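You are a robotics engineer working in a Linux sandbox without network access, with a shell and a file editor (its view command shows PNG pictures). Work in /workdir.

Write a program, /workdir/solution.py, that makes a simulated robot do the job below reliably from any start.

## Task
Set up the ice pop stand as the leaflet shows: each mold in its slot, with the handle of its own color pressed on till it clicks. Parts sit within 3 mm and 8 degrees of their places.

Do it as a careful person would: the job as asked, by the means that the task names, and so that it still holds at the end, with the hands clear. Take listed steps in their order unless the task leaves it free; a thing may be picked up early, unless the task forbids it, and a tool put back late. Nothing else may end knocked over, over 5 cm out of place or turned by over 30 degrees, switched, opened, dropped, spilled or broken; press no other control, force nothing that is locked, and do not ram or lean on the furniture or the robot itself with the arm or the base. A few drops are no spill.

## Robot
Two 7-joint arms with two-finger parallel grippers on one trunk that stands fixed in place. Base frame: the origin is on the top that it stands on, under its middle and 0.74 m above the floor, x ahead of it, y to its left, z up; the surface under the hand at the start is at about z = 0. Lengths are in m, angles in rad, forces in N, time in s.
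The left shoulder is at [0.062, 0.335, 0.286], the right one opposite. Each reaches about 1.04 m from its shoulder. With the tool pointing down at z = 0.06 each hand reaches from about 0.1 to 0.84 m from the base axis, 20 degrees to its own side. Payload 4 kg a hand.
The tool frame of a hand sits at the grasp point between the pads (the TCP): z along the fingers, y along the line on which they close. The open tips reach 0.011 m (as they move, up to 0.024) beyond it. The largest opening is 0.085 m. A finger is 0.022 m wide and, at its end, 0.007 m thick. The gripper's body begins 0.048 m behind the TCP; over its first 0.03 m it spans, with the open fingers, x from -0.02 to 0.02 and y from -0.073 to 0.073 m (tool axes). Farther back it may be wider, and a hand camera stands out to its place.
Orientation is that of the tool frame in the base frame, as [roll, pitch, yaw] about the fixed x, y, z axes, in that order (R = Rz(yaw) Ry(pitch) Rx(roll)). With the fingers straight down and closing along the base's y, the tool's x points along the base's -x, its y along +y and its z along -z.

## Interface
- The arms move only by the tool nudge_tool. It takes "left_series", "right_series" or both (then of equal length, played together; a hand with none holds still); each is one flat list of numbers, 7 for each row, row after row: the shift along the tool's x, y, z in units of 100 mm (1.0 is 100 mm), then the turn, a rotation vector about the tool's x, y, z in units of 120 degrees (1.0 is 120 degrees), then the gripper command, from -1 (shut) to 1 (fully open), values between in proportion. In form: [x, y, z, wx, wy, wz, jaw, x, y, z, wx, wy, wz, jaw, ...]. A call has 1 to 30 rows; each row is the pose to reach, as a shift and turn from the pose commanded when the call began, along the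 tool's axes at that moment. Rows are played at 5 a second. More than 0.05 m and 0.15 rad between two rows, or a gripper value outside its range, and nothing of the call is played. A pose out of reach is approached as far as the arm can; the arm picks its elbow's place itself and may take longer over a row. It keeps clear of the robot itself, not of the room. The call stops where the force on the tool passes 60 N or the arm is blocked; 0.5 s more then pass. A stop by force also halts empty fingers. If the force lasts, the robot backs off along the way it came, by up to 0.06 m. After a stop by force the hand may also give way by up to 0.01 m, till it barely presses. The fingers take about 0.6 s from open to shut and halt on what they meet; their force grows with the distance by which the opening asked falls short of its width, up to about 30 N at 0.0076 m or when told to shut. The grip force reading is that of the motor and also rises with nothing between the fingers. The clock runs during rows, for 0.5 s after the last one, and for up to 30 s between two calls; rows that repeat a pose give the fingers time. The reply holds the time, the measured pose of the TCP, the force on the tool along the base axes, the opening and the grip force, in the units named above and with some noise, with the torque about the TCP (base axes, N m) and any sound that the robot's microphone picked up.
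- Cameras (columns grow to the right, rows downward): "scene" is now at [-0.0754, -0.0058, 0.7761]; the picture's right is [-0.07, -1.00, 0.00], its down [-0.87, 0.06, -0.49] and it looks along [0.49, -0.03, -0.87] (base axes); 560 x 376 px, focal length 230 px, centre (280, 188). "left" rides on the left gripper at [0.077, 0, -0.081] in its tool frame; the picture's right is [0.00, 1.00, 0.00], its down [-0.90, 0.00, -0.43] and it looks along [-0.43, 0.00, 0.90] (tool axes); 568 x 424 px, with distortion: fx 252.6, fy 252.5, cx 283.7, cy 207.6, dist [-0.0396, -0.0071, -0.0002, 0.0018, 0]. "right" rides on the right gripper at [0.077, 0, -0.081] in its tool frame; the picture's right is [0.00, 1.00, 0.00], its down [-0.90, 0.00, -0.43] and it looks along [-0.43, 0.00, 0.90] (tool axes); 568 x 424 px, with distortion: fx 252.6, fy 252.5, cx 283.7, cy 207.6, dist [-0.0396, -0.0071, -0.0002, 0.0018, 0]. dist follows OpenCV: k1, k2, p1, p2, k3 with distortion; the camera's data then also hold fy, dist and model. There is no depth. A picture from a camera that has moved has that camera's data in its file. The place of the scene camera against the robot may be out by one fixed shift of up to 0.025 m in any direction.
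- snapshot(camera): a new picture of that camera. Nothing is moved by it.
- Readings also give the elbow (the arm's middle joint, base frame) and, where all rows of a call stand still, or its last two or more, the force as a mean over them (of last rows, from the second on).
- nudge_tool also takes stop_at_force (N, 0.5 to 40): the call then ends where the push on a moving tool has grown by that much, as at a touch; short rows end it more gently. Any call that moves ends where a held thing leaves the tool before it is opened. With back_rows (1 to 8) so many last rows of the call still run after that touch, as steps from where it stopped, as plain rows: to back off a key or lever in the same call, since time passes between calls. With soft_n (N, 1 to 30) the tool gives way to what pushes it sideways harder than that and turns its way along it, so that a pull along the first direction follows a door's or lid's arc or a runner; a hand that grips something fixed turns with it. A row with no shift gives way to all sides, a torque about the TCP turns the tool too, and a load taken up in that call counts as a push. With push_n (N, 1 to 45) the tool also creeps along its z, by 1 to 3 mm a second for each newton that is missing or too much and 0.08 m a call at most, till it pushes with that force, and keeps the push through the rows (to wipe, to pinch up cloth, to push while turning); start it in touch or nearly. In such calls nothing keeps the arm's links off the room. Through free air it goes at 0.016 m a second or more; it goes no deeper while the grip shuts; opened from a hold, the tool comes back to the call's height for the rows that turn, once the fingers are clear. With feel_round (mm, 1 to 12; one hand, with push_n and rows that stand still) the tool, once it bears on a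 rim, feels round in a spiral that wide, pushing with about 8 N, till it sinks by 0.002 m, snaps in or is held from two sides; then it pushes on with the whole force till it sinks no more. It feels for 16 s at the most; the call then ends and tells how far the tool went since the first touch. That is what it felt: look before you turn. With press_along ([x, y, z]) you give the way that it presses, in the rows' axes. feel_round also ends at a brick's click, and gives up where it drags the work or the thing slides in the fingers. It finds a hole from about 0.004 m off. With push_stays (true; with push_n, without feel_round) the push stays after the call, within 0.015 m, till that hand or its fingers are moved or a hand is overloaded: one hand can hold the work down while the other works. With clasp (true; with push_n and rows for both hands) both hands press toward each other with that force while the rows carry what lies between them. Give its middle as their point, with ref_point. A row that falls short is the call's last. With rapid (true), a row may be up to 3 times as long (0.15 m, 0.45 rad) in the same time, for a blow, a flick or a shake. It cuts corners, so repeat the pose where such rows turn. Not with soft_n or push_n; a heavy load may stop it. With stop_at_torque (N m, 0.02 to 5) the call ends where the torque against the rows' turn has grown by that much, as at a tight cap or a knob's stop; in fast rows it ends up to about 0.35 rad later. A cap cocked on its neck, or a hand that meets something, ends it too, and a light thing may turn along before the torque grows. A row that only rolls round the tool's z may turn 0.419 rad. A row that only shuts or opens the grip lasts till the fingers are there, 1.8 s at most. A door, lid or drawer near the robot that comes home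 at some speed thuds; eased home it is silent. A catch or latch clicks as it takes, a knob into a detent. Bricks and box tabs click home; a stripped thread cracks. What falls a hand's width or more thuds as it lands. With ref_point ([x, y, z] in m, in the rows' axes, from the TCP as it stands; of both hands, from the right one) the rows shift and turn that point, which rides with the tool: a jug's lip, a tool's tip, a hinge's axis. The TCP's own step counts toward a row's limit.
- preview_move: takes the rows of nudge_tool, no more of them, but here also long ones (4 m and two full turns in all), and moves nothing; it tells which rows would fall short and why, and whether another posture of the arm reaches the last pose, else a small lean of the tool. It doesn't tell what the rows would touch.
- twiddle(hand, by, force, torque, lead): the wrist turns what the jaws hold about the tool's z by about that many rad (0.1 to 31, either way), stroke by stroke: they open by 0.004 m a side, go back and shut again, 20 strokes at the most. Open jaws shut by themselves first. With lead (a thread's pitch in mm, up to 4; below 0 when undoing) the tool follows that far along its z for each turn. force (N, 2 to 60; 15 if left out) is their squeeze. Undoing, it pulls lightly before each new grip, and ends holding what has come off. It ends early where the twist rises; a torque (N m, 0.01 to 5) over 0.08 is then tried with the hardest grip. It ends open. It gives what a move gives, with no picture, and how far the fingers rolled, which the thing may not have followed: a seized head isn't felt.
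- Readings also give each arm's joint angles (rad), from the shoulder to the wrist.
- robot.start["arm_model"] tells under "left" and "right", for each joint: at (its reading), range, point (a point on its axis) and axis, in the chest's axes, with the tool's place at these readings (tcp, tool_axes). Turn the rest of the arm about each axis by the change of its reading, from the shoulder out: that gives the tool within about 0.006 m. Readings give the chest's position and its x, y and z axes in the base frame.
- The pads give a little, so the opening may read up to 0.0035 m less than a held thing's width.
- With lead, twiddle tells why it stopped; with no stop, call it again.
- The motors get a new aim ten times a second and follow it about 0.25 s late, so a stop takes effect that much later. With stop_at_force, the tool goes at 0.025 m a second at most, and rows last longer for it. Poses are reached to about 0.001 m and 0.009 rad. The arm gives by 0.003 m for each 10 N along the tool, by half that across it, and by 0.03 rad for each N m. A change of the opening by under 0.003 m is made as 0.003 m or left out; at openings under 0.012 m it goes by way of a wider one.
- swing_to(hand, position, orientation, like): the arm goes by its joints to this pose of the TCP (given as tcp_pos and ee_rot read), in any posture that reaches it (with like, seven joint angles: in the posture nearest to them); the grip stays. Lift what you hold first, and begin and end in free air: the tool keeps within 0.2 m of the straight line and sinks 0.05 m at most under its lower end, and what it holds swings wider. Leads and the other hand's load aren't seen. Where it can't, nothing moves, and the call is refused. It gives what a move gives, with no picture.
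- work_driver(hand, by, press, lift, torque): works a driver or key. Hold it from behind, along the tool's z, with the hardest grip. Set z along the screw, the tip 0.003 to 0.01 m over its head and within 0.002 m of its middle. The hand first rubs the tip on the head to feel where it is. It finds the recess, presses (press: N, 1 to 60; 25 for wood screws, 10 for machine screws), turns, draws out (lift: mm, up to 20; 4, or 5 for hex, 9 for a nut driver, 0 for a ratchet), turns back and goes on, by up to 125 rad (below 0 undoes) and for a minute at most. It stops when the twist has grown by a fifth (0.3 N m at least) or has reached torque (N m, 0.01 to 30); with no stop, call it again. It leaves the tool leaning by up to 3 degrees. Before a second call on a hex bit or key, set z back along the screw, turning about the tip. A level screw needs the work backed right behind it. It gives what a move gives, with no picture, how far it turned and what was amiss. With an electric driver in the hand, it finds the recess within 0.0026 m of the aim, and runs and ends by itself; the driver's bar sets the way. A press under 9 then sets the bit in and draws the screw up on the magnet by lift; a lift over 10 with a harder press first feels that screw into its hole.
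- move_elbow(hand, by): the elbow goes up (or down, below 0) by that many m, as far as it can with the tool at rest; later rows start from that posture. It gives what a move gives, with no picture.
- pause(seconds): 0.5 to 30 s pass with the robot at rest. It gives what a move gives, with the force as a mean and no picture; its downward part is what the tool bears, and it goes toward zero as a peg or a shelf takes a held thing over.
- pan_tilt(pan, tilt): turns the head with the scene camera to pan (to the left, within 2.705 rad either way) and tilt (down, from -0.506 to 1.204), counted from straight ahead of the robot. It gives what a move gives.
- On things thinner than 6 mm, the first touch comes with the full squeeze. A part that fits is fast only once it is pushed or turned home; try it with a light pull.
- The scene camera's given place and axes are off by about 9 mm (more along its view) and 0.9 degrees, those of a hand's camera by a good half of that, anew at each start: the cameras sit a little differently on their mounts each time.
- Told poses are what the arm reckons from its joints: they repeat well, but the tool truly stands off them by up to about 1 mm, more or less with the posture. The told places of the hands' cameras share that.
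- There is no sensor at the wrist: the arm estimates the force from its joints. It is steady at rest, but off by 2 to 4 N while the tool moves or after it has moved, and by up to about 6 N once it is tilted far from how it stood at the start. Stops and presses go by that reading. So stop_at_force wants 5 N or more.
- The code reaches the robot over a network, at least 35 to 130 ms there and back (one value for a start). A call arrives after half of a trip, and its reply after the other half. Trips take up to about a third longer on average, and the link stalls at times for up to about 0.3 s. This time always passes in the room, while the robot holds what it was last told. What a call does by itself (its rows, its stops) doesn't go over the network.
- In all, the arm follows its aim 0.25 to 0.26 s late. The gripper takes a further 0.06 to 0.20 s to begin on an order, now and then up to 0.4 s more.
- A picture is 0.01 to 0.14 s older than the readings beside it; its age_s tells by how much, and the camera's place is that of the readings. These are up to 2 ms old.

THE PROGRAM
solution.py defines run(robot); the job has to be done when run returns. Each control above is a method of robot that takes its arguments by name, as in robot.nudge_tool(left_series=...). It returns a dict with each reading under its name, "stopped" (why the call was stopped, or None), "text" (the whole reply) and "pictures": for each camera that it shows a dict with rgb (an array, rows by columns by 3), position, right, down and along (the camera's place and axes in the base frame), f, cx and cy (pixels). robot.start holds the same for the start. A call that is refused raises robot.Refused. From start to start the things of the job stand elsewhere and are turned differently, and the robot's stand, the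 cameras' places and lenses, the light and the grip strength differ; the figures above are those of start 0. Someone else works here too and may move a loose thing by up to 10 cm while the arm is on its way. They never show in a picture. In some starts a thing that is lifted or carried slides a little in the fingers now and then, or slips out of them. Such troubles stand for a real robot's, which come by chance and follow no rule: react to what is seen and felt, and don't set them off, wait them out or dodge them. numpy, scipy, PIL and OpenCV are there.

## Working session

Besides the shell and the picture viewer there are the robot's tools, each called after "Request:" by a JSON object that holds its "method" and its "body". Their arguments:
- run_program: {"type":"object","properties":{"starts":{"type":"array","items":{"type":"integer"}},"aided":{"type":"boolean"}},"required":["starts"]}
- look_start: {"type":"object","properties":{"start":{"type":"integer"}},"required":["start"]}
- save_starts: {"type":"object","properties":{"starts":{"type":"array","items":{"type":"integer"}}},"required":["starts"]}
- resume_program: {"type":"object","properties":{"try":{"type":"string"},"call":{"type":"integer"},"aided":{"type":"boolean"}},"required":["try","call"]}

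Start 0 reads:
clock: 0.0
left_tcp_pos: [0.4562, 0.0582, 0.3642]
left_ee_rot: [-3.14, 0.0, 3.141]
left_ft_force: [0.0, 0.0, 0.0]
left_ft_torque: [0.0, 0.0, 0.0]
left_finger_gap: 0.0852
left_grasp_force: 0.0
left_joint angles: [0.414, 0.426, -0.314, 1.154, 0.127, 1.58, 2.442]
left_elbow: [0.22, 0.2662, 0.67]
right_tcp_pos: [0.4206, -0.3445, 0.3062]
right_ee_rot: [-3.142, 0.0, 3.14]
right_ft_force: [0.0, 0.0, 0.0]
right_ft_torque: [0.0, 0.0, 0.0]
right_finger_gap: 0.0852
right_grasp_force: 0.1
right_joint angles: [-1.014, 0.661, -1.665, 1.684, 0.658, 1.539, 2.438]
right_elbow: [0.1839, -0.552, 0.622]
chest position: [0.0, -0.0, 0.2858]
chest axes: [[1.0, 0.0, 0.0], [0.0, 1.0, 0.0], [0.0, 0.0, 1.0]]
head pan, tilt: [-0.068, 1.054]
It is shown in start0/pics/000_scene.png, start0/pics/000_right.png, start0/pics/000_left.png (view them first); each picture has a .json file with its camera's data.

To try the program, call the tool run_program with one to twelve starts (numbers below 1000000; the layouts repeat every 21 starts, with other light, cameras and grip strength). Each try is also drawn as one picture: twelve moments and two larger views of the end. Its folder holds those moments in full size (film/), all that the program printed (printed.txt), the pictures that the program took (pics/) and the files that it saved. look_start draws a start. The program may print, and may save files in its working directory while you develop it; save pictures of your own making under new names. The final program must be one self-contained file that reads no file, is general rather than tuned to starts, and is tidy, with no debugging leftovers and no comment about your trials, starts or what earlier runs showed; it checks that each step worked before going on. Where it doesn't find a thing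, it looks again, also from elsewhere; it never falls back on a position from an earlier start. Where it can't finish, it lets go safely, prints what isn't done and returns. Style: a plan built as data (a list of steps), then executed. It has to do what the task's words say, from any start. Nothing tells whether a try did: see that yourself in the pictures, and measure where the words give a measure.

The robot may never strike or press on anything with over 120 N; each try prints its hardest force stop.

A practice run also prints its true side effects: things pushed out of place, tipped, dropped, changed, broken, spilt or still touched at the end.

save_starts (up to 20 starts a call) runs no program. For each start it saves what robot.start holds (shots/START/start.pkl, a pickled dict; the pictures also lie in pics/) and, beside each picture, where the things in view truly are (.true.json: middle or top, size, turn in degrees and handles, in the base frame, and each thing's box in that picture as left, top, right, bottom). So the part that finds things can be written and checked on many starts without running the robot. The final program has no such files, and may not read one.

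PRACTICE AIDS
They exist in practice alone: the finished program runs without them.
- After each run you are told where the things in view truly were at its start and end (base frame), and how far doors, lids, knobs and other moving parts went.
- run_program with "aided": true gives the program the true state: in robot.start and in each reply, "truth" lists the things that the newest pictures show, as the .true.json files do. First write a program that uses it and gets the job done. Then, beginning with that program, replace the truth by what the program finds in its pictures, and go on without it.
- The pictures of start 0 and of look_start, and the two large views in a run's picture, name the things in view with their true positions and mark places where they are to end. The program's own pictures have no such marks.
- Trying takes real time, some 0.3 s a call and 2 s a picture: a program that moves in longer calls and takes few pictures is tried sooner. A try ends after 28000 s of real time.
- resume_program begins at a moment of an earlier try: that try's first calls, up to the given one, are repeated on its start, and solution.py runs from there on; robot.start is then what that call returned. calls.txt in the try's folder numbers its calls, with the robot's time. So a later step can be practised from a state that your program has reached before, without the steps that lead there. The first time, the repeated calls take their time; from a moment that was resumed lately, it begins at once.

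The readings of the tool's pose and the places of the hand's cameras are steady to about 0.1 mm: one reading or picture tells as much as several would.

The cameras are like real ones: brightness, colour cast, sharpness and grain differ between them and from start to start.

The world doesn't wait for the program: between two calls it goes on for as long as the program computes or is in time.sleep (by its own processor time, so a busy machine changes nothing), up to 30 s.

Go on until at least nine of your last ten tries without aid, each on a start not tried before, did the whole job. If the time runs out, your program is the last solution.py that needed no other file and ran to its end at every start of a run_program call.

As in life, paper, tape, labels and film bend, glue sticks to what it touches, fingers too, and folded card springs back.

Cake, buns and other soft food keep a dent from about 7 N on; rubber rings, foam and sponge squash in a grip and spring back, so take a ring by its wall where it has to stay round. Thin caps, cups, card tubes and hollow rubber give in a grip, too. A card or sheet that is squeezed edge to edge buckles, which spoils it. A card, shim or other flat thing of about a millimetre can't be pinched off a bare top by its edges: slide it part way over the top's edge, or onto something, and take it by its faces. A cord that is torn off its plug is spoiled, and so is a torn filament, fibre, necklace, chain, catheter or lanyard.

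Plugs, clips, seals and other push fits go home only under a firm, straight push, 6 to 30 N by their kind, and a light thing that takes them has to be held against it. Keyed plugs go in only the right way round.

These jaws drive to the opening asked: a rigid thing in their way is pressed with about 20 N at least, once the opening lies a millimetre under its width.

```bash
cd /workdir; ls -laR . | head -50; cat start0/pics/*.json; nproc; free -g; python3 -V; pip list 2>/dev/null
```

```text
.:
total 16
drwxr-xr-x  4 agent agent 4096 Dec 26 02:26 .
drwxr-xr-x 22 root  root  4096 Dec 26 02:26 ..
drwxr-xr-x  2 agent agent 4096 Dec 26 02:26 pics
drwxr-xr-x  3 agent agent 4096 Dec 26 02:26 start0

./pics:
total 8
drwxr-xr-x 2 agent agent 4096 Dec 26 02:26 .
drwxr-xr-x 4 agent agent 4096 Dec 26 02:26 ..

./start0:
total 12
drwxr-xr-x 3 agent agent 4096 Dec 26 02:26 .
drwxr-xr-x 4 agent agent 4096 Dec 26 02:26 ..
drwxr-xr-x 2 agent agent 4096 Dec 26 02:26 pics

./start0/pics:
total 1044
drwxr-xr-x 2 agent agent   4096 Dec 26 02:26 .
drwxr-xr-x 3 agent agent   4096 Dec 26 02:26 ..
-rw-r--r-- 1 agent agent    275 Jan  1  1970 000_left.json
-rw-r--r-- 1 agent agent 402788 Jan  1  1970 000_left.png
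-rw-r--r-- 1 agent agent    275 Jan  1  1970 000_right.json
-rw-r--r-- 1 agent agent 308174 Jan  1  1970 000_right.png
-rw-r--r-- 1 agent agent    201 Jan  1  1970 000_scene.json
-rw-r--r-- 1 agent agent 328419 Jan  1  1970 000_scene.png
{"position": [0.3798, 0.0585, 0.4452], "right": [0.0012, 1.0, 0.0004], "down": [0.9014, -0.0012, 0.4329], "along": [0.4329, -0.0002, -0.9014], "f": 252.6, "cx": 283.7, "cy": 207.6, "fy": 252.5, "dist": [-0.0396, -0.0071, -0.0002, 0.0018, 0], "model": "radial", "age_s": 0.03}{"position": [0.3437, -0.3445, 0.3871], "right": [0.0025, 1.0, 0.0017], "down": [0.9015, -0.003, 0.4326], "along": [0.4326, 0.0005, -0.9015], "f": 252.6, "cx": 283.7, "cy": 207.6, "fy": 252.5, "dist": [-0.0396, -0.0071, -0.0002, 0.0018, 0], "model": "radial", "age_s": 0.046}{"position": [-0.0754, -0.0058, 0.7761], "right": [-0.0675, -0.9977, 0.0], "down": [-0.8676, 0.0587, -0.4937], "along": [0.4926, -0.0333, -0.8696], "f": 229.8, "cx": 280.0, "cy": 188.0, "age_s": 0.034}2
               total        used        free      shared  buff/cache   available
Mem:               3           0           3           0           0           3
Swap:              0           0           0
Python 3.13.15
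```

View /workdir/start0/pics/000_scene.png

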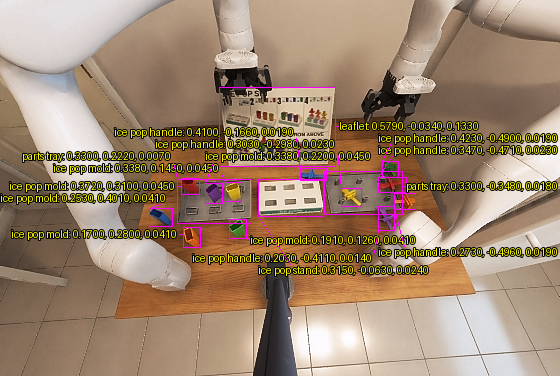

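View /workdir/start0/pics/000_right.png

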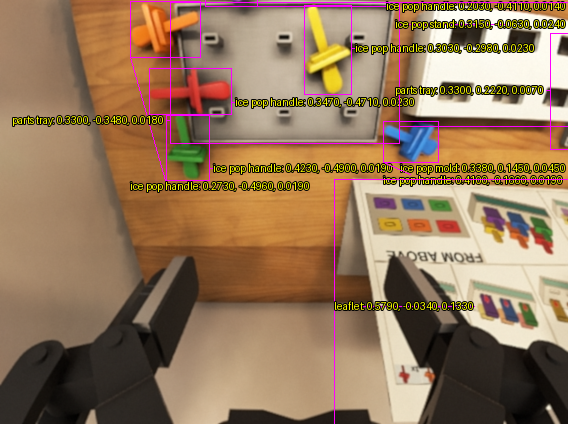

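View /workdir/start0/pics/000_left.png

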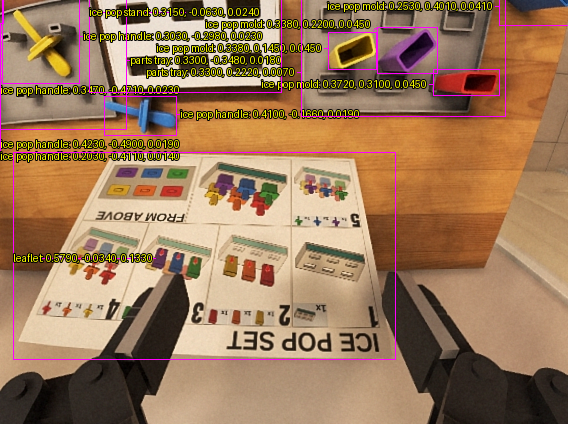

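Request:
{"method": "save_starts", "body": {"starts": [0,1,2,3,4,5,6,7,8,9,10,11,12,13,14,15,16,17,18,19]}}

```text
shots/0: start.pkl, pics/000_scene.true.json, pics/000_right.true.json, pics/000_left.true.json
shots/1: start.pkl, pics/000_scene.true.json, pics/000_right.true.json, pics/000_left.true.json
shots/2: start.pkl, pics/000_scene.true.json, pics/000_right.true.json, pics/000_left.true.json
shots/3: start.pkl, pics/000_scene.true.json, pics/000_right.true.json, pics/000_left.true.json
shots/4: start.pkl, pics/000_scene.true.json, pics/000_right.true.json, pics/000_left.true.json
shots/5: start.pkl, pics/000_scene.true.json, pics/000_right.true.json, pics/000_left.true.json
shots/6: start.pkl, pics/000_scene.true.json, pics/000_right.true.json, pics/000_left.true.json
shots/7: start.pkl, pics/000_scene.true.json, pics/000_right.true.json, pics/000_left.true.json
shots/8: start.pkl, pics/000_scene.true.json, pics/000_right.true.json, pics/000_left.true.json
shots/9: start.pkl, pics/000_scene.true.json, pics/000_right.true.json, pics/000_left.true.json
shots/10: start.pkl, pics/000_scene.true.json, pics/000_right.true.json, pics/000_left.true.json
shots/11: start.pkl, pics/000_scene.true.json, pics/000_right.true.json, pics/000_left.true.json
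shots/12: start.pkl, pics/000_scene.true.json, pics/000_right.true.json, pics/000_left.true.json
shots/13: start.pkl, pics/000_scene.true.json, pics/000_right.true.json, pics/000_left.true.json
shots/14: start.pkl, pics/000_scene.true.json, pics/000_right.true.json, pics/000_left.true.json
shots/15: start.pkl, pics/000_scene.true.json, pics/000_right.true.json, pics/000_left.true.json
shots/16: start.pkl, pics/000_scene.true.json, pics/000_right.true.json, pics/000_left.true.json
shots/17: start.pkl, pics/000_scene.true.json, pics/000_right.true.json, pics/000_left.true.json
shots/18: start.pkl, pics/000_scene.true.json, pics/000_right.true.json, pics/000_left.true.json
shots/19: start.pkl, pics/000_scene.true.json, pics/000_right.true.json, pics/000_left.true.json
```

```bash
cd /workdir; python3 -c "
import numpy, scipy, PIL, cv2
print(numpy.__version__, scipy.__version__, PIL.__version__, cv2.__version__)
import pkgutil
print([m.name for m in pkgutil.iter_modules() if 'site-packages' in str(m.module_finder)])
"; which gcc g++ cc
```

```text
2.3.5 1.16.1 12.3.0 4.12.0
['OpenGL', 'PIL', 'absl', 'etils', 'fsspec', 'glfw', 'importlib_resources', 'mujoco', 'numpy', 'scipy', 'typing_extensions', 'zipp']which: no gcc in (/usr/local/sbin:/usr/local/bin:/usr/sbin:/usr/bin:/sbin:/bin)
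which: no g++ in (/usr/local/sbin:/usr/local/bin:/usr/sbin:/usr/bin:/sbin:/bin)
which: no cc in (/usr/local/sbin:/usr/local/bin:/usr/sbin:/usr/bin:/sbin:/bin)
```

```bash
cd /workdir; ls -la shots/0 shots/0/pics; cat shots/0/pics/000_scene.true.json; echo; python3 -c "
import pickle
s=pickle.load(open('shots/0/start.pkl','rb'))
for k,v in s.items():
    if k=='pictures':
        for c,p in v.items():
            print(c,{a:(b.shape if a=='rgb' else b) for a,b in p.items()})
    else: print(k,':',v)
"
```

```text
shots/0:
total 2048
drwxr-xr-x  3 agent agent    4096 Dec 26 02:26 .
drwxr-xr-x 22 agent agent    4096 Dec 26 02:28 ..
drwxr-xr-x  2 agent agent    4096 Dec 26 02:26 pics
-rw-r--r--  1 agent agent 2081591 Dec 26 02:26 start.pkl

shots/0/pics:
total 1032
drwxr-xr-x 2 agent agent   4096 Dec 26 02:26 .
drwxr-xr-x 3 agent agent   4096 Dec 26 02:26 ..
-rw-r--r-- 1 agent agent    275 Jan  1  1970 000_left.json
-rw-r--r-- 1 agent agent 402510 Jan  1  1970 000_left.png
-rw-r--r-- 1 agent agent   2702 Jan  1  1970 000_left.true.json
-rw-r--r-- 1 agent agent    275 Jan  1  1970 000_right.json
-rw-r--r-- 1 agent agent 299348 Jan  1  1970 000_right.png
-rw-r--r-- 1 agent agent   2651 Jan  1  1970 000_right.true.json
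-rw-r--r-- 1 agent agent    201 Jan  1  1970 000_scene.json
-rw-r--r-- 1 agent agent 315131 Jan  1  1970 000_scene.png
-rw-r--r-- 1 agent agent   2810 Jan  1  1970 000_scene.true.json
{"time_s": 0.0, "things": [{"name": "ice pop mold", "centre": [0.372, 0.31, 0.045], "size": [0.046, 0.026, 0.082], "yaw": -90.0, "tilt": 0, "foot_top_z": [0.004, 0.086], "box": [181, 178, 199, 194]}, {"name": "ice pop mold", "centre": [0.17, 0.28, 0.041], "size": [0.046, 0.026, 0.082], "yaw": -159.0, "tilt": 0, "foot_top_z": [0.0, 0.082], "box": [183, 227, 200, 247]}, {"name": "ice pop mold", "centre": [0.338, 0.145, 0.045], "size": [0.046, 0.026, 0.082], "yaw": 111.0, "tilt": 0, "foot_top_z": [0.004, 0.086], "box": [225, 182, 241, 201]}, {"name": "ice pop mold", "centre": [0.191, 0.126, 0.041], "size": [0.046, 0.026, 0.082], "yaw": 122.0, "tilt": 0, "foot_top_z": [0.0, 0.082], "box": [229, 219, 246, 238]}, {"name": "ice pop mold", "centre": [0.253, 0.401, 0.041], "size": [0.046, 0.026, 0.082], "yaw": 64.0, "tilt": 0, "foot_top_z": [0.0, 0.082], "box": [149, 208, 172, 226]}, {"name": "ice pop mold", "centre": [0.338, 0.22, 0.045], "size": [0.046, 0.026, 0.082], "yaw": 134.0, "tilt": 0, "foot_top_z": [0.004, 0.086], "box": [205, 183, 222, 203]}, {"name": "ice pop handle", "centre": [0.347, -0.471, 0.023], "size": [0.054, 0.034, 0.102], "yaw": -178.0, "tilt": 108, "foot_top_z": [-0.008, 0.055], "box": [378, 177, 406, 192]}, {"name": "ice pop handle", "centre": [0.273, -0.496, 0.019], "size": [0.054, 0.034, 0.102], "yaw": 9.0, "tilt": 108, "foot_top_z": [-0.012, 0.051], "box": [394, 193, 415, 209]}, {"name": "ice pop handle", "centre": [0.303, -0.298, 0.023], "size": [0.054, 0.034, 0.102], "yaw": 114.0, "tilt": 108, "foot_top_z": [-0.008, 0.055], "box": [341, 188, 361, 206]}, {"name": "ice pop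 handle", "centre": [0.423, -0.49, 0.019], "size": [0.054, 0.034, 0.102], "yaw": 86.0, "tilt": 108, "foot_top_z": [-0.012, 0.051], "box": [382, 161, 398, 177]}, {"name": "ice pop handle", "centre": [0.41, -0.166, 0.019], "size": [0.054, 0.034, 0.102], "yaw": -20.0, "tilt": 108, "foot_top_z": [-0.012, 0.051], "box": [300, 168, 326, 180]}, {"name": "ice pop handle", "centre": [0.203, -0.411, 0.014], "size": [0.054, 0.034, 0.102], "yaw": 108.0, "tilt": 75, "foot_top_z": [-0.015, 0.044], "box": [378, 206, 394, 230]}, {"name": "parts tray", "centre": [0.33, -0.348, 0.018], "size": [0.27, 0.17, 0.036], "yaw": -90.0, "tilt": 0, "foot_top_z": [0.0, 0.036], "box": [324, 171, 402, 214]}, {"name": "leaflet", "centre": [0.579, -0.034, 0.133], "size": [0.42, 0.193, 0.265], "yaw": -92.0, "tilt": 0, "foot_top_z": [0.0, 0.265], "box": [219, 87, 335, 166]}, {"name": "ice pop stand", "centre": [0.315, -0.063, 0.024], "size": [0.234, 0.12, 0.048], "yaw": -90.0, "tilt": 0, "foot_top_z": [0.0, 0.048], "box": [258, 179, 323, 216]}, {"name": "parts tray", "centre": [0.33, 0.222, 0.007], "size": [0.27, 0.17, 0.014], "yaw": -90.0, "tilt": 0, "foot_top_z": [0.0, 0.014], "box": [177, 179, 251, 223]}]}
stopped : None
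text : clock: 0.0
left_tcp_pos: [0.4562, 0.0582, 0.3642]
left_ee_rot: [-3.14, 0.0, 3.141]
left_ft_force: [0.0, 0.0, 0.0]
left_ft_torque: [0.0, 0.0, 0.0]
left_finger_gap: 0.0852
left_grasp_force: 0.0
left_joint angles: [0.414, 0.426, -0.314, 1.154, 0.127, 1.58, 2.442]
left_elbow: [0.22, 0.2662, 0.67]
right_tcp_pos: [0.4206, -0.3445, 0.3062]
right_ee_rot: [-3.142, 0.0, 3.14]
right_ft_force: [0.0, 0.0, 0.0]
right_ft_torque: [0.0, 0.0, 0.0]
right_finger_gap: 0.0852
right_grasp_force: 0.1
right_joint angles: [-1.014, 0.661, -1.665, 1.684, 0.658, 1.539, 2.438]
right_elbow: [0.1839, -0.552, 0.622]
chest position: [0.0, -0.0, 0.2858]
chest axes: [[1.0, 0.0, 0.0], [0.0, 1.0, 0.0], [0.0, 0.0, 1.0]]
head pan, tilt: [-0.068, 1.054]
clock : 0.0
left_tcp_pos : [0.4562, 0.0582, 0.3642]
left_ee_rot : [-3.14, 0.0, 3.141]
left_ft_force : [0.0, 0.0, 0.0]
left_ft_torque : [0.0, 0.0, 0.0]
left_finger_gap : 0.0852
left_grasp_force : 0.0
left_joint angles : [0.414, 0.426, -0.314, 1.154, 0.127, 1.58, 2.442]
left_elbow : [0.22, 0.2662, 0.67]
right_tcp_pos : [0.4206, -0.3445, 0.3062]
right_ee_rot : [-3.142, 0.0, 3.14]
right_ft_force : [0.0, 0.0, 0.0]
right_ft_torque : [0.0, 0.0, 0.0]
right_finger_gap : 0.0852
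right_grasp_force : 0.1
right_joint angles : [-1.014, 0.661, -1.665, 1.684, 0.658, 1.539, 2.438]
right_elbow : [0.1839, -0.552, 0.622]
chest position : [0.0, -0.0, 0.2858]
chest axes : [[1.0, 0.0, 0.0], [0.0, 1.0, 0.0], [0.0, 0.0, 1.0]]
head pan, tilt : [-0.068, 1.054]
scene {'position': array([-0.0754, -0.0058,  0.7761]), 'right': array([-0.0675, -0.9977,  0.    ]), 'down': array([-0.8676,  0.0587, -0.4937]), 'along': array([ 0.4926, -0.0333, -0.8696]), 'f': 229.8, 'cx': 280.0, 'cy': 188.0, 'age_s': 0.034, 'rgb': (376, 560, 3)}
right {'position': array([ 0.3437, -0.3445,  0.3871]), 'right': array([0.0025, 1.    , 0.0017]), 'down': array([ 0.9015, -0.003 ,  0.4326]), 'along': array([ 4.326e-01,  5.000e-04, -9.015e-01]), 'f': 252.6, 'cx': 283.7, 'cy': 207.6, 'fy': 252.5, 'dist': array([-0.0396, -0.0071, -0.0002,  0.0018,  0.    ]), 'model': 'radial', 'age_s': 0.046, 'rgb': (424, 568, 3)}
left {'position': array([0.3798, 0.0585, 0.4452]), 'right': array([1.2e-03, 1.0e+00, 4.0e-04]), 'down': array([ 0.9014, -0.0012,  0.4329]), 'along': array([ 4.329e-01, -2.000e-04, -9.014e-01]), 'f': 252.6, 'cx': 283.7, 'cy': 207.6, 'fy': 252.5, 'dist': array([-0.0396, -0.0071, -0.0002,  0.0018,  0.    ]), 'model': 'radial', 'age_s': 0.03, 'rgb': (424, 568, 3)}
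arm_model : {'left': {'at': [0.41364, 0.42621, -0.31398, 1.15331, 0.12776, 1.57935, 2.44119], 'range': [[-3.05433, 3.05433], [-2.19911, 2.19911], [-3.05433, 3.05433], [0.03491, 2.53073], [-3.05433, 3.05433], [-2.04204, 2.04204], [-3.05433, 3.05433]], 'point': [[0.06, 0.33, -0.1283], [0.0622, 0.3349, 0.0], [0.1444, 0.3058, 0.1916], [0.2199, 0.266, 0.384], [0.3753, 0.1269, 0.3868], [0.4562, 0.0586, 0.3878], [0.4562, 0.0583, 0.2204]], 'axis': [[0.0, 0.0, -1.0], [0.4019, 0.9157, 0.0], [0.3786, -0.1662, 0.9105], [0.6398, 0.7579, -0.1277], [0.7649, -0.6441, 0.0097], [0.6441, 0.7649, -0.0004], [0.0006, -0.001, -1.0]], 'slides': [False, False, False, False, False, False, False], 'tcp': [0.4563, 0.0581, 0.0783], 'tool_axes': [[-1.0, -0.0005, -0.0006], [-0.0005, 1.0, -0.001], [0.0006, -0.001, -1.0]]}, 'right': {'at': [-1.01316, 0.66183, -1.66557, 1.68354, 0.65886, 1.53921, 2.43892], 'range': [[-3.05433, 3.05433], [-2.19911, 2.19911], [-3.05433, 3.05433], [0.03491, 2.53073], [-3.05433, 3.05433], [-2.04204, 2.04204], [-3.05433, 3.05433]], 'point': [[0.06, -0.33, -0.1283], [0.0554, -0.3328, 0.0], [0.1184, -0.4459, 0.166], [0.1837, -0.5517, 0.3359], [0.3397, -0.4133, 0.3333], [0.4205, -0.3449, 0.33], [0.4204, -0.3447, 0.1626]], 'axis': [[0.0, 0.0, 1.0], [0.8485, 0.5291, 0.0], [-0.3252, 0.5215, -0.7889], [-0.4958, 0.6163, 0.6118], [-0.7636, -0.645, 0.0309], [-0.6453, 0.7639, -0.0001], [-0.0006, -0.0004, 1.0]], 'slides': [False, False, False, False, False, False, False], 'tcp': [0.4205, -0.3446, 0.0205], 'tool_axes': [[-1.0, 0.0012, -0.0006], [0.0012, 1.0, 0.0004], [0.0006, 0.0004, -1.0]]}}
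```

Request:
{"method": "save_starts", "body": {"starts": [20]}}

```text
shots/20: start.pkl, pics/000_scene.true.json, pics/000_right.true.json, pics/000_left.true.json
```

```bash
cd /workdir; mkdir -p v; python3 -c "
import pickle, numpy as np, cv2
for c,n in (('scene',0),):
    ims=[pickle.load(open(f'shots/{i}/start.pkl','rb'))['pictures'][c]['rgb'] for i in range(21)]
    for k in range(2):
        sub=ims[k*12:(k+1)*12]
        while len(sub)<12: sub.append(np.zeros_like(ims[0]))
        g=np.vstack([np.hstack(sub[r*3:r*3+3]) for r in range(4)])
        cv2.imwrite(f'v/{c}{k}.png',g[...,::-1])
s=pickle.load(open('shots/0/start.pkl','rb'))
cv2.imwrite('v/l0.png',cv2.resize(s['pictures']['left']['rgb'][::-1,::-1,::-1],None,fx=3,fy=3,interpolation=cv2.INTER_CUBIC))
cv2.imwrite('v/r0.png',cv2.resize(s['pictures']['right']['rgb'][::-1,::-1,::-1],None,fx=3,fy=3,interpolation=cv2.INTER_CUBIC))
"
python3 -c "
import json
for i in range(21):
    t=json.load(open(f'/workdir/shots/{i}/pics/000_scene.true.json'))['things']
    print('---',i)
    for o in t: print('  ',o['name'][-8:],o['centre'],o['yaw'],o['tilt'], o['size'] if 'ice pop h' not in o['name'] and 'mold' not in o['name'] else '', end=';')
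    print()
" | cut -c1-1200
```

```text
--- 0
   pop mold [0.372, 0.31, 0.045] -90.0 0 ;   pop mold [0.17, 0.28, 0.041] -159.0 0 ;   pop mold [0.338, 0.145, 0.045] 111.0 0 ;   pop mold [0.191, 0.126, 0.041] 122.0 0 ;   pop mold [0.253, 0.401, 0.041] 64.0 0 ;   pop mold [0.338, 0.22, 0.045] 134.0 0 ;   p handle [0.347, -0.471, 0.023] -178.0 108 ;   p handle [0.273, -0.496, 0.019] 9.0 108 ;   p handle [0.303, -0.298, 0.023] 114.0 108 ;   p handle [0.423, -0.49, 0.019] 86.0 108 ;   p handle [0.41, -0.166, 0.019] -20.0 108 ;   p handle [0.203, -0.411, 0.014] 108.0 75 ;   rts tray [0.33, -0.348, 0.018] -90.0 0 [0.27, 0.17, 0.036];   leaflet [0.579, -0.034, 0.133] -92.0 0 [0.42, 0.193, 0.265];   op stand [0.315, -0.063, 0.024] -90.0 0 [0.234, 0.12, 0.048];   rts tray [0.33, 0.222, 0.007] -90.0 0 [0.27, 0.17, 0.014];
--- 1
   pop mold [0.372, 0.46, 0.045] -90.0 0 ;   pop mold [0.288, 0.46, 0.045] -90.0 0 ;   pop mold [0.372, 0.284, 0.045] -90.0 0 ;   pop mold [0.178, 0.313, 0.041] 155.0 0 ;   pop mold [0.339, 0.353, 0.045] -88.0 0 ;   p handle [0.379, -0.216, 0.055] -88.0 0 ;   p handle [0.268, -0.361, 0.019] 1.0 108 ;   p handle [0.294, -0.265, 0.022] -137.0 96 ;   p handle [0.391, -0.335, 0.023] 164.0 108 ;   p handle [0.329, -0.107, 0.023] -12.0 108 ;   p handle [0.132, -0.134, 0.019] 41.0 108 ;   leaflet [0.577, 0.137, 0.133] -81.0 0 [0.42, 0.193, 0.265];   rts tray [0.337, -0.217, 0.018] -88.0 0 [0.27, 0.17, 0.036];   rts tray [0.33, 0.372, 0.007] -90.0 0 [0.27, 0.17, 0.014];   op stand [0.315, 0.087, 0.024] -90.0 0 [0.234, 0.12, 0.048];
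--- 2
   pop mold [0.384, 0.358, 0.045] -92.0 0 ;   pop mold [0.228, 0.407, 0.041] 103.0 0 ;   pop mold [0.354, 0.208, 0.045] -124.0 0 ;   pop mold [0.276, 0.334, 0.045] -69.0 0 ;   pop mold [0.138, 0.247, 0.041] 90.0 0 ;   pop mold [0.383, 0.306, 0.045] -176.0 0 ;   p handle [0.372, -0.298, 0.055] -90.0 0 ;   p handle [0.209, -0.455, 0.019] 37.0 108 ;   p handle [0.265, -0.364, 0.022] 102.0 97 ;   p handle [0.359, -0.409, 0.023] 5.0 103 ;   p handle [0.372, -0.21, 0.055] -90.0 0 ;   p handle [0.3, -0.262, 0.023] 29.0 108 ;   leaflet [0.58, -0.013, 0.133] -90.0 0 [0.42, 0.193, 0.265];   rts tray [0.339, 0.272, 0.007] -92.0 0 [0.27, 0.17, 0.014];   op stand [0.315, -0.013, 0.024] -90.0 0 [0.234, 0.12, 0.048];   rts tray [0.33, -0.298, 0.018] -90.0 0 [0.27, 0.17, 0.036];
--- 3
   pop mold [0.372, 0.46, 0.045] -90.0 0 ;   pop mold [0.169, 0.378, 0.041] -94.0 0 ;   pop mold [0.332, 0.281, 0.045] 90.0 0 ;   pop mold [0.279, 0.408, 0.045] -176.0 0 ;   pop mold [0.165, 0.285, 0.041] 176.0 0 ;   pop mold [0.372, 0.372, 0.045] -90.0 0 ;   p handle [0.372, -0.198, 0.055] -90.0 0 ;   p handle [0.257, -0.358, 0.019] -60.0 108 ;   p handle [0.221, -0.199, 0.014] 109.0 75 ;   p handle [0.308, -0.212, 0.023] 124.0 103 ;   p handle [0.351, -0.135, 0.023] 11.0 108 ;   p handle [0.212, -0.118, 0.019] 175.0 108 ;   leaflet [0.576, 0.07, 0.133] -82.0 0 [0.42, 0.193, 0.265];   rts tray [0.33, -0.198, 0.018] -90.0 0 [0.27, 0.17, 0.036];   rts tray [0.33, 0.372, 0.007] -90.0 0 [0.27, 0.17, 0.014];   op stand [0.315, 0.087, 0.024] -90.0 0 [0.234, 0.12, 0.048];
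--- 4
   pop mold [0.374, 0.277, 0.045] -91.0 0 ;   pop mold [0.265, 0.302, 0.045] 74.0 0 ;   pop mold [0.33, 0.1, 0.045] 180.0 0 ;   pop mold [0.125, 0.141, 0.041] -157.0 0 ;   pop mold [0.288, 0.191, 0.045] -91.0 0 ;   pop mold [0.372, 0.189, 0.045] -91.0 0 ;   p handle [0.344, -0.296, 0.023] -83.0 106 ;   p handle [0.288, -0.486, 0.055] -90.0 0 ;   p handle [0.233, -0.578, 0.019] -105.0 108 ;   p handle [0.385, -0.552, 0.017] 164.0 90 ;   p handle [0.303, -0.417, 0.023] 6.0 108 ;   p handle [0.22, -0.421, 0.019] -39.0 108 ;   rts tray [0.33, -0.398, 0.018] -90.0 0 [0.27, 0.17, 0.036];   leaflet [0.579, -0.162, 0.133] -82.0 0 [0.42, 0.193, 0.265];   op stand [0.315, -0.113, 0.024] -90.0 0 [0.234, 0.12, 0.048];   rts tray [0.33, 0.19, 0.007] -91.0 0 [0.27, 0.17, 0.014];
--- 5
   pop mold [0.372, 0.46, 0.045] -90.0 0 ;   pop mold [0.347, 0.261, 0.045] -81.0 0 ;   pop mold [0.203, 0.464, 0.041] 115.0 0 ;   pop mold [0.226, 0.395, 0.041] 110.0 0 ;   pop mold [0.307, 0.333, 0.045] -2.0 0 ;   p handle [0.322, -0.189, 0.023] 147.0 108 ;   p handle [0.276, -0.383, 0.019] 172.0 107 ;   p handle [0.113, -0.187, 0.019] 19.0 108 ;   p handle [0.392, -0.211, 0.022] 116.0 100 ;   p handle [0.372, -0.11, 0.055] -90.0 0 ;   p handle [0.224, -0.15, 0.019] -72.0 108 ;   op stand [0.315, 0.087, 0.024] -90.0 0 [0.234, 0.12, 0.048];   leaflet [0.576, 0.11, 0.133] -87.0 0 [0.42, 0.193, 0.265];   rts tray [0.33, 0.372, 0.007] -90.0 0 [0.27, 0.17, 0.014];   rts tray [0.33, -0.198, 0.018] -90.0 0 [0.27, 0.17, 0.036];
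--- 6
   pop mold [0.398, 0.239, 0.045] 94.0 0 ;   pop mold [0.205, 0.247, 0.041] -76.0 0 ;   pop mold [0.333, 0.238, 0.045] -96.0 0 ;   pop mold [0.184, 0.134, 0.041] 120.0 0 ;   pop mold [0.292, 0.352, 0.041] 143.0 0 ;   pop mold [0.372, 0.172, 0.045] -90.0 0 ;   p handle [0.34, -0.447, 0.018] -176.0 75 ;   p handle [0.299, -0.585, 0.019] -14.0 108 ;   p handle [0.315, -0.5, 0.022] 94.0 93 ;   p handle [0.398, -0.462, 0.023] -95.0 108 ;   p handle [0.393, -0.357, 0.023] -130.0 108 ;   p handle [0.212, -0.382, 0.019] -95.0 108 ;   leaflet [0.58, -0.13, 0.133] -89.0 0 [0.42, 0.193, 0.265];   rts tray [0.33, -0.398, 0.018] -90.0 0 [0.27, 0.17, 0.036];   op stand [0.315, -0.113, 0.024] -90.0 0 [0.234, 0.12, 0.048];   rts tray [0.33, 0.172, 0.007] -90.0 0 [0.27, 0.17, 0.014];
--- 7
   pop mold [0.333, 0.432, 0.045] 163.0 0 ;   pop mold [0.165, 0.337, 0.041] 155.0 0 ;   pop mold [0.372, 0.284, 0.045] -90.0 0 ;   pop mold [0.288, 0.284, 0.045] -90.0 0 ;   pop mold [0.288, 0.372, 0.045] -90.0 0 ;   pop mold [0.372, 0.372, 0.045] -90.0 0 ;   p handle [0.366, -0.241, 0.022] -127.0 93 ;   p handle [0.239, -0.37, 0.014] 112.0 75 ;   p handle [0.196, -0.137, 0.019] -71.0 108 ;   p handle [0.37, -0.32, 0.023] -161.0 100 ;   p handle [0.36, -0.083, 0.024] -167.0 113 ;   p handle [0.274, -0.135, 0.055] -79.0 0 ;   leaflet [0.577, 0.137, 0.133] -94.0 0 [0.42, 0.193, 0.265];   rts tray [0.333, -0.212, 0.018] -78.0 0 [0.27, 0.17, 0.036];   op stand [0.315, 0.087, 0.024] -90.0 0 [0.234, 0.12, 0.048];   rts tray [0.33, 0.372, 0.007] -90.0 0 [0.27, 0.17, 0.014];
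--- 8
   pop mold [0.367, 0.351, 0.045] -90.0 0 ;   pop mold [0.228, 0.45, 0.041] -55.0 0 ;   pop mold [0.314, 0.182, 0.045] -64.0 0 ;   pop mold [0.13, 0.227, 0.041] -133.0 0 ;   pop mold [0.183, 0.347, 0.041] -142.0 0 ;   pop mold [0.332, 0.266, 0.045] -61.0 0 ;   p handle [0.312, -0.311, 0.023] 5.0 108 ;   p handle [0.29, -0.383, 0.055] -87.0 0 ;   p handle [0.249, -0.463, 0.019] -135.0 108 ;   p handle [0.396, -0.359, 0.022] -100.0 95 ;   p handle [0.327, -0.21, 0.023] 42.0 108 ;   p handle [0.228, -0.361, 0.014] 90.0 75 ;   rts tray [0.327, -0.293, 0.018] -87.0 0 [0.27, 0.17, 0.036];   leaflet [0.58, -0.042, 0.133] -91.0 0 [0.42, 0.193, 0.265];   rts tray [0.325, 0.263, 0.007] -90.0 0 [0.27, 0.17, 0.014];   op stand [0.315, -0.013, 0.024] -90.0 0 [0.234, 0.12, 0.048];
--- 9
   pop mold [0.372, 0.26, 0.045] -90.0 0 ;   pop mold [0.188, 0.09, 0.041] 65.0 0 ;   pop mold [0.372, 0.084, 0.045] -90.0 0 ;   pop mold [0.192, 0.267, 0.041] -17.0 0 ;   pop mold [0.202, 0.175, 0.041] -125.0 0 ;   pop mold [0.372, 0.172, 0.045] -90.0 0 ;   p handle [0.346, -0.396, 0.023] -151.0 108 ;   p handle [0.29, -0.516, 0.021] 140.0 92 ;   p handle [0.215, -0.381, 0.014] 53.0 75 ;   p handle [0.386, -0.553, 0.014] -174.0 75 ;   p handle [0.342, -0.315, 0.023] -151.0 108 ;   p handle [0.288, -0.31, 0.055] -90.0 0 ;   leaflet [0.578, -0.119, 0.133] -86.0 0 [0.42, 0.193, 0.265];   rts tray [0.33, -0.398, 0.018] -90.0 0 [0.27, 0.17, 0.036];   rts tray [0.33, 0.172, 0.007] -90.0 0 [0.27, 0.17, 0.014];   op stand [0.315, -0.113, 0.024] -90.0 0 [0.234, 0.12, 0.048];
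--- 10
   pop mold [0.328, 0.235, 0.045] -90.0 0 ;   pop mold [0.136, 0.134, 0.041] 172.0 0 ;   pop mold [0.372, 0.084, 0.045] -90.0 0 ;   pop mold [0.174, 0.32, 0.041] -77.0 0 ;   pop mold [0.206, 0.083, 0.041] 129.0 0 ;   pop mold [0.372, 0.172, 0.045] -90.0 0 ;   p handle [0.362, -0.405, 0.055] -93.0 0 ;   p handle [0.212, -0.386, 0.019] -32.0 108 ;   p handle [0.448, -0.511, 0.019] 93.0 108 ;   p handle [0.338, -0.281, 0.024] 169.0 113 ;   p handle [0.255, -0.576, 0.014] -166.0 75 ;   leaflet [0.579, -0.141, 0.133] -79.0 0 [0.42, 0.193, 0.265];   rts tray [0.33, 0.172, 0.007] -90.0 0 [0.27, 0.17, 0.014];   rts tray [0.32, -0.403, 0.018] -93.0 0 [0.27, 0.17, 0.036];   op stand [0.315, -0.113, 0.024] -90.0 0 [0.234, 0.12, 0.048];
--- 11
   pop mold [0.372, 0.41, 0.045] -90.0 0 ;   pop mold [0.271, 0.367, 0.045] 16.0 0 ;   pop mold [0.378, 0.268, 0.045] 176.0 0 ;   pop mold [0.23, 0.508, 0.041] -31.0 0 ;   pop mold [0.177, 0.265, 0.041] -76.0 0 ;   pop mold [0.372, 0.322, 0.045] -90.0 0 ;   p handle [0.399, -0.352, 0.023] 102.0 108 ;   p handle [0.283, -0.432, 0.019] -131.0 108 ;   p handle [0.3, -0.131, 0.028] 122.0 101 ;   p handle [0.317, -0.329, 0.023] 67.0 108 ;   p handle [0.442, -0.304, 0.019] -150.0 108 ;   p handle [0.13, -0.179, 0.019] 157.0 108 ;   rts tray [0.33, 0.322, 0.007] -90.0 0 [0.27, 0.17, 0.014];   leaflet [0.58, 0.098, 0.133] -97.0 0 [0.42, 0.193, 0.265];   op stand [0.315, 0.037, 0.024] -90.0 0 [0.234, 0.12, 0.048];   rts tray [0.33, -0.248, 0.018] -90.0 0 [0.27, 0.17, 0.036];
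--- 12
   pop mold [0.375, 0.275, 0.045] -88.0 0 ;   pop mold [0.189, 0.183, 0.041] 31.0 0 ;   pop mold [0.381, 0.099, 0.045] -88.0 0 ;   pop mold [0.297, 0.096, 0.045] -88.0 0 ;   pop mold [0.227, 0.323, 0.041] 164.0 0 ;   pop mold [0.329, 0.178, 0.045] -66.0 0 ;   p handle [0.403, -0.4, 0.024] 98.0 113 ;   p handle [0.198, -0.371, 0.014] 72.0 75 ;   p handle [0.231, -0.529, 0.014] 102.0 75 ;   p handle [0.574, -0.512, 0.019] -98.0 108 ;   p handle [0.34, -0.317, 0.023] 168.0 102 ;   p handle [0.294, -0.447, 0.022] -122.0 97 ;   leaflet [0.578, -0.153, 0.133] -93.0 0 [0.42, 0.193, 0.265];   rts tray [0.331, -0.387, 0.018] -90.0 0 [0.27, 0.17, 0.036];   rts tray [0.336, 0.186, 0.007] -88.0 0 [0.27, 0.17, 0.014];   op stand [0.315, -0.113, 0.024] -90.0 0 [0.234, 0.12, 0.048];
--- 13
   pop mold [0.375, 0.307, 0.045] -87.0 0 ;   pop mold [0.193, 0.374, 0.041] -38.0 0 ;   pop mold [0.383, 0.131, 0.045] -87.0 0 ;   pop mold [0.208, 0.213, 0.041] 130.0 0 ;   pop mold [0.134, 0.215, 0.041] 110.0 0 ;   pop mold [0.327, 0.214, 0.045] 69.0 0 ;   p handle [0.372, -0.348, 0.055] -90.0 0 ;   p handle [0.178, -0.504, 0.019] -1.0 108 ;   p handle [0.232, -0.373, 0.017] 84.0 90 ;   p handle [0.402, -0.452, 0.023] -80.0 108 ;   p handle [0.391, -0.247, 0.023] 78.0 102 ;   p handle [0.317, -0.403, 0.026] 0.0 69 ;   leaflet [0.574, -0.046, 0.133] -95.0 0 [0.42, 0.193, 0.265];   op stand [0.315, -0.063, 0.024] -90.0 0 [0.234, 0.12, 0.048];   rts tray [0.337, 0.217, 0.007] -87.0 0 [0.27, 0.17, 0.014];   rts tray [0.33, -0.348, 0.018] -90.0 0 [0.27, 0.17, 0.036];
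--- 14
   pop mold [0.383, 0.274, 0.045] -93.0 0 ;   pop mold [0.19, 0.163, 0.041] 108.0 0 ;   pop mold [0.331, 0.195, 0.045] -166.0 0 ;   pop mold [0.265, 0.124, 0.045] -99.0 0 ;   pop mold [0.122, 0.259, 0.041] -61.0 0 ;   pop mold [0.328, 0.087, 0.045] 83.0 0 ;   p handle [0.351, -0.378, 0.023] -87.0 108 ;   p handle [0.261, -0.462, 0.027] 177.0 88 ;   p handle [0.257, -0.56, 0.019] -25.0 108 ;   p handle [0.392, -0.446, 0.023] -134.0 108 ;   p handle [0.351, -0.293, 0.023] -67.0 108 ;   p handle [0.225, -0.394, 0.017] 76.0 90 ;   leaflet [0.575, -0.138, 0.133] -90.0 0 [0.42, 0.193, 0.265];   rts tray [0.333, -0.394, 0.018] -88.0 0 [0.27, 0.17, 0.036];   op stand [0.315, -0.113, 0.024] -90.0 0 [0.234, 0.12, 0.048];   rts tray [0.336, 0.189, 0.007] -93.0 0 [0.27, 0.17, 0.014];
--- 15
   pop mold [0.372, 0.26, 0.045] -90.0 0 ;   pop mold [0.23, 0.304, 0.041] 100.0 0 ;   pop mold [0.372, 0.084, 0.045] -90.0 0 ;   pop mold [0.288, 0.084, 0.045] -90.0 0 ;   pop mold [0.229, 0.194, 0.041] 92.0 0 ;   pop mold [0.372, 0.172, 0.045] -90.0 0 ;   p handle [0.457, -0.383, 0.029] -126.0 113 ;   p handle [0.315, -0.471, 0.023] 49.0 108 ;   p handle [0.385, -0.514, 0.023] 164.0 108 ;   p handle [0.414, -0.331, 0.024] 87.0 113 ;   p handle [0.286, -0.333, 0.022] -67.0 97 ;   rts tray [0.336, -0.394, 0.018] -92.0 0 [0.27, 0.17, 0.036];   leaflet [0.582, -0.148, 0.133] -88.0 0 [0.42, 0.193, 0.265];   op stand [0.315, -0.113, 0.024] -90.0 0 [0.234, 0.12, 0.048];   rts tray [0.33, 0.172, 0.007] -90.0 0 [0.27, 0.17, 0.014];
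--- 16
   pop mold [0.372, 0.26, 0.045] -90.0 0 ;   pop mold [0.146, 0.279, 0.041] 166.0 0 ;   pop mold [0.34, 0.099, 0.045] 57.0 0 ;   pop mold [0.21, 0.08, 0.041] -102.0 0 ;   pop mold [0.181, 0.171, 0.041] -145.0 0 ;   pop mold [0.372, 0.172, 0.045] -90.0 0 ;   p handle [0.394, -0.377, 0.022] -102.0 94 ;   p handle [0.283, -0.457, 0.023] -43.0 108 ;   p handle [0.288, -0.398, 0.055] -90.0 0 ;   p handle [0.349, -0.49, 0.022] -33.0 96 ;   p handle [0.296, -0.281, 0.022] -168.0 97 ;   p handle [0.219, -0.388, 0.014] 72.0 75 ;   leaflet [0.581, -0.115, 0.133] -88.0 0 [0.42, 0.193, 0.265];   rts tray [0.33, -0.398, 0.018] -90.0 0 [0.27, 0.17, 0.036];   op stand [0.315, -0.113, 0.024] -90.0 0 [0.234, 0.12, 0.048];   rts tray [0.33, 0.172, 0.007] -90.0 0 [0.27, 0.17, 0.014];
--- 17
   pop mold [0.372, 0.26, 0.045] -90.0 0 ;   pop mold [0.13, 0.266, 0.041] -2.0 0 ;   pop mold [0.372, 0.084, 0.045] -90.0 0 ;   pop mold [0.288, 0.084, 0.045] -90.0 0 ;   pop mold [0.19, 0.149, 0.041] -128.0 0 ;   pop mold [0.348, 0.197, 0.045] -94.0 0 ;   p handle [0.381, -0.389, 0.022] 120.0 96 ;   p handle [0.315, -0.46, 0.023] 122.0 108 ;   p handle [0.274, -0.401, 0.023] -76.0 102 ;   p handle [0.405, -0.511, 0.021] -66.0 92 ;   p handle [0.358, -0.292, 0.023] 169.0 109 ;   p handle [0.291, -0.325, 0.055] -89.0 0 ;   rts tray [0.335, -0.412, 0.018] -89.0 0 [0.27, 0.17, 0.036];   leaflet [0.578, -0.139, 0.133] -83.0 0 [0.42, 0.193, 0.265];   op stand [0.315, -0.113, 0.024] -90.0 0 [0.234, 0.12, 0.048];   rts tray [0.33, 0.172, 0.007] -90.0 0 [0.27, 0.17, 0.014];
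--- 18
   pop mold [0.372, 0.41, 0.045] -90.0 0 ;   pop mold [0.224, 0.404, 0.041] -119.0 0 ;   pop mold [0.344, 0.25, 0.045] 80.0 0 ;   pop mold [0.201, 0.296, 0.041] -60.0 0 ;   pop mold [0.288, 0.322, 0.045] -90.0 0 ;   pop mold [0.372, 0.322, 0.045] -90.0 0 ;   p handle [0.396, -0.286, 0.022] 73.0 97 ;   p handle [0.166, -0.156, 0.019] 118.0 108 ;   p handle [0.18, -0.404, 0.019] -48.0 108 ;   p handle [0.384, -0.361, 0.022] -24.0 99 ;   p handle [0.392, -0.187, 0.023] -91.0 108 ;   p handle [0.288, -0.16, 0.055] -90.0 0 ;   rts tray [0.33, -0.248, 0.018] -90.0 0 [0.27, 0.17, 0.036];   rts tray [0.33, 0.322, 0.007] -90.0 0 [0.27, 0.17, 0.014];   leaflet [0.578, 0.027, 0.133] -92.0 0 [0.42, 0.193, 0.265];   op stand [0.315, 0.037, 0.024] -90.0 0 [0.234, 0.12, 0.048];
--- 19
   pop mold [0.372, 0.36, 0.045] -90.0 0 ;   pop mold [0.192, 0.258, 0.041] 149.0 0 ;   pop mold [0.372, 0.184, 0.045] -90.0 0 ;   pop mold [0.288, 0.184, 0.045] -90.0 0 ;   pop mold [0.195, 0.393, 0.041] -77.0 0 ;   pop mold [0.339, 0.269, 0.045] 94.0 0 ;   p handle [0.349, -0.336, 0.023] -151.0 108 ;   p handle [0.251, -0.468, 0.019] -47.0 108 ;   p handle [0.176, -0.383, 0.019] -110.0 108 ;   p handle [0.364, -0.456, 0.019] -21.0 108 ;   p handle [0.383, -0.201, 0.023] -105.0 108 ;   p handle [0.252, -0.353, 0.023] 81.0 108 ;   op stand [0.315, -0.013, 0.024] -90.0 0 [0.234, 0.12, 0.048];   leaflet [0.581, -0.021, 0.133] -86.0 0 [0.42, 0.193, 0.265];   rts tray [0.312, -0.303, 0.018] -90.0 0 [0.27, 0.17, 0.036];   rts tray [0.33, 0.272, 0.007] -90.0 0 [0.27, 0.17, 0.014];
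--- 20
   pop mold [0.372, 0.46, 0.045] -90.0 0 ;   pop mold [0.208, 0.354, 0.041] -76.0 0 ;   pop mold [0.31, 0.333, 0.045] 19.0 0 ;   pop mold [0.275, 0.549, 0.041] -173.0 0 ;   pop mold [0.316, 0.411, 0.045] -150.0 0 ;   p handle [0.375, -0.167, 0.022] 111.0 96 ;   p handle [0.235, -0.184, 0.019] -85.0 108 ;   p handle [0.219, -0.114, 0.019] -119.0 108 ;   p handle [0.464, -0.239, 0.019] -61.0 108 ;   p handle [0.425, -0.011, 0.019] -48.0 108 ;   p handle [0.249, -0.367, 0.019] 112.0 108 ;   op stand [0.315, 0.087, 0.024] -90.0 0 [0.234, 0.12, 0.048];   leaflet [0.576, 0.07, 0.133] -82.0 0 [0.42, 0.193, 0.265];   rts tray [0.33, -0.198, 0.018] -90.0 0 [0.27, 0.17, 0.036];   rts tray [0.33, 0.372, 0.007] -90.0 0 [0.27, 0.17, 0.014];
```

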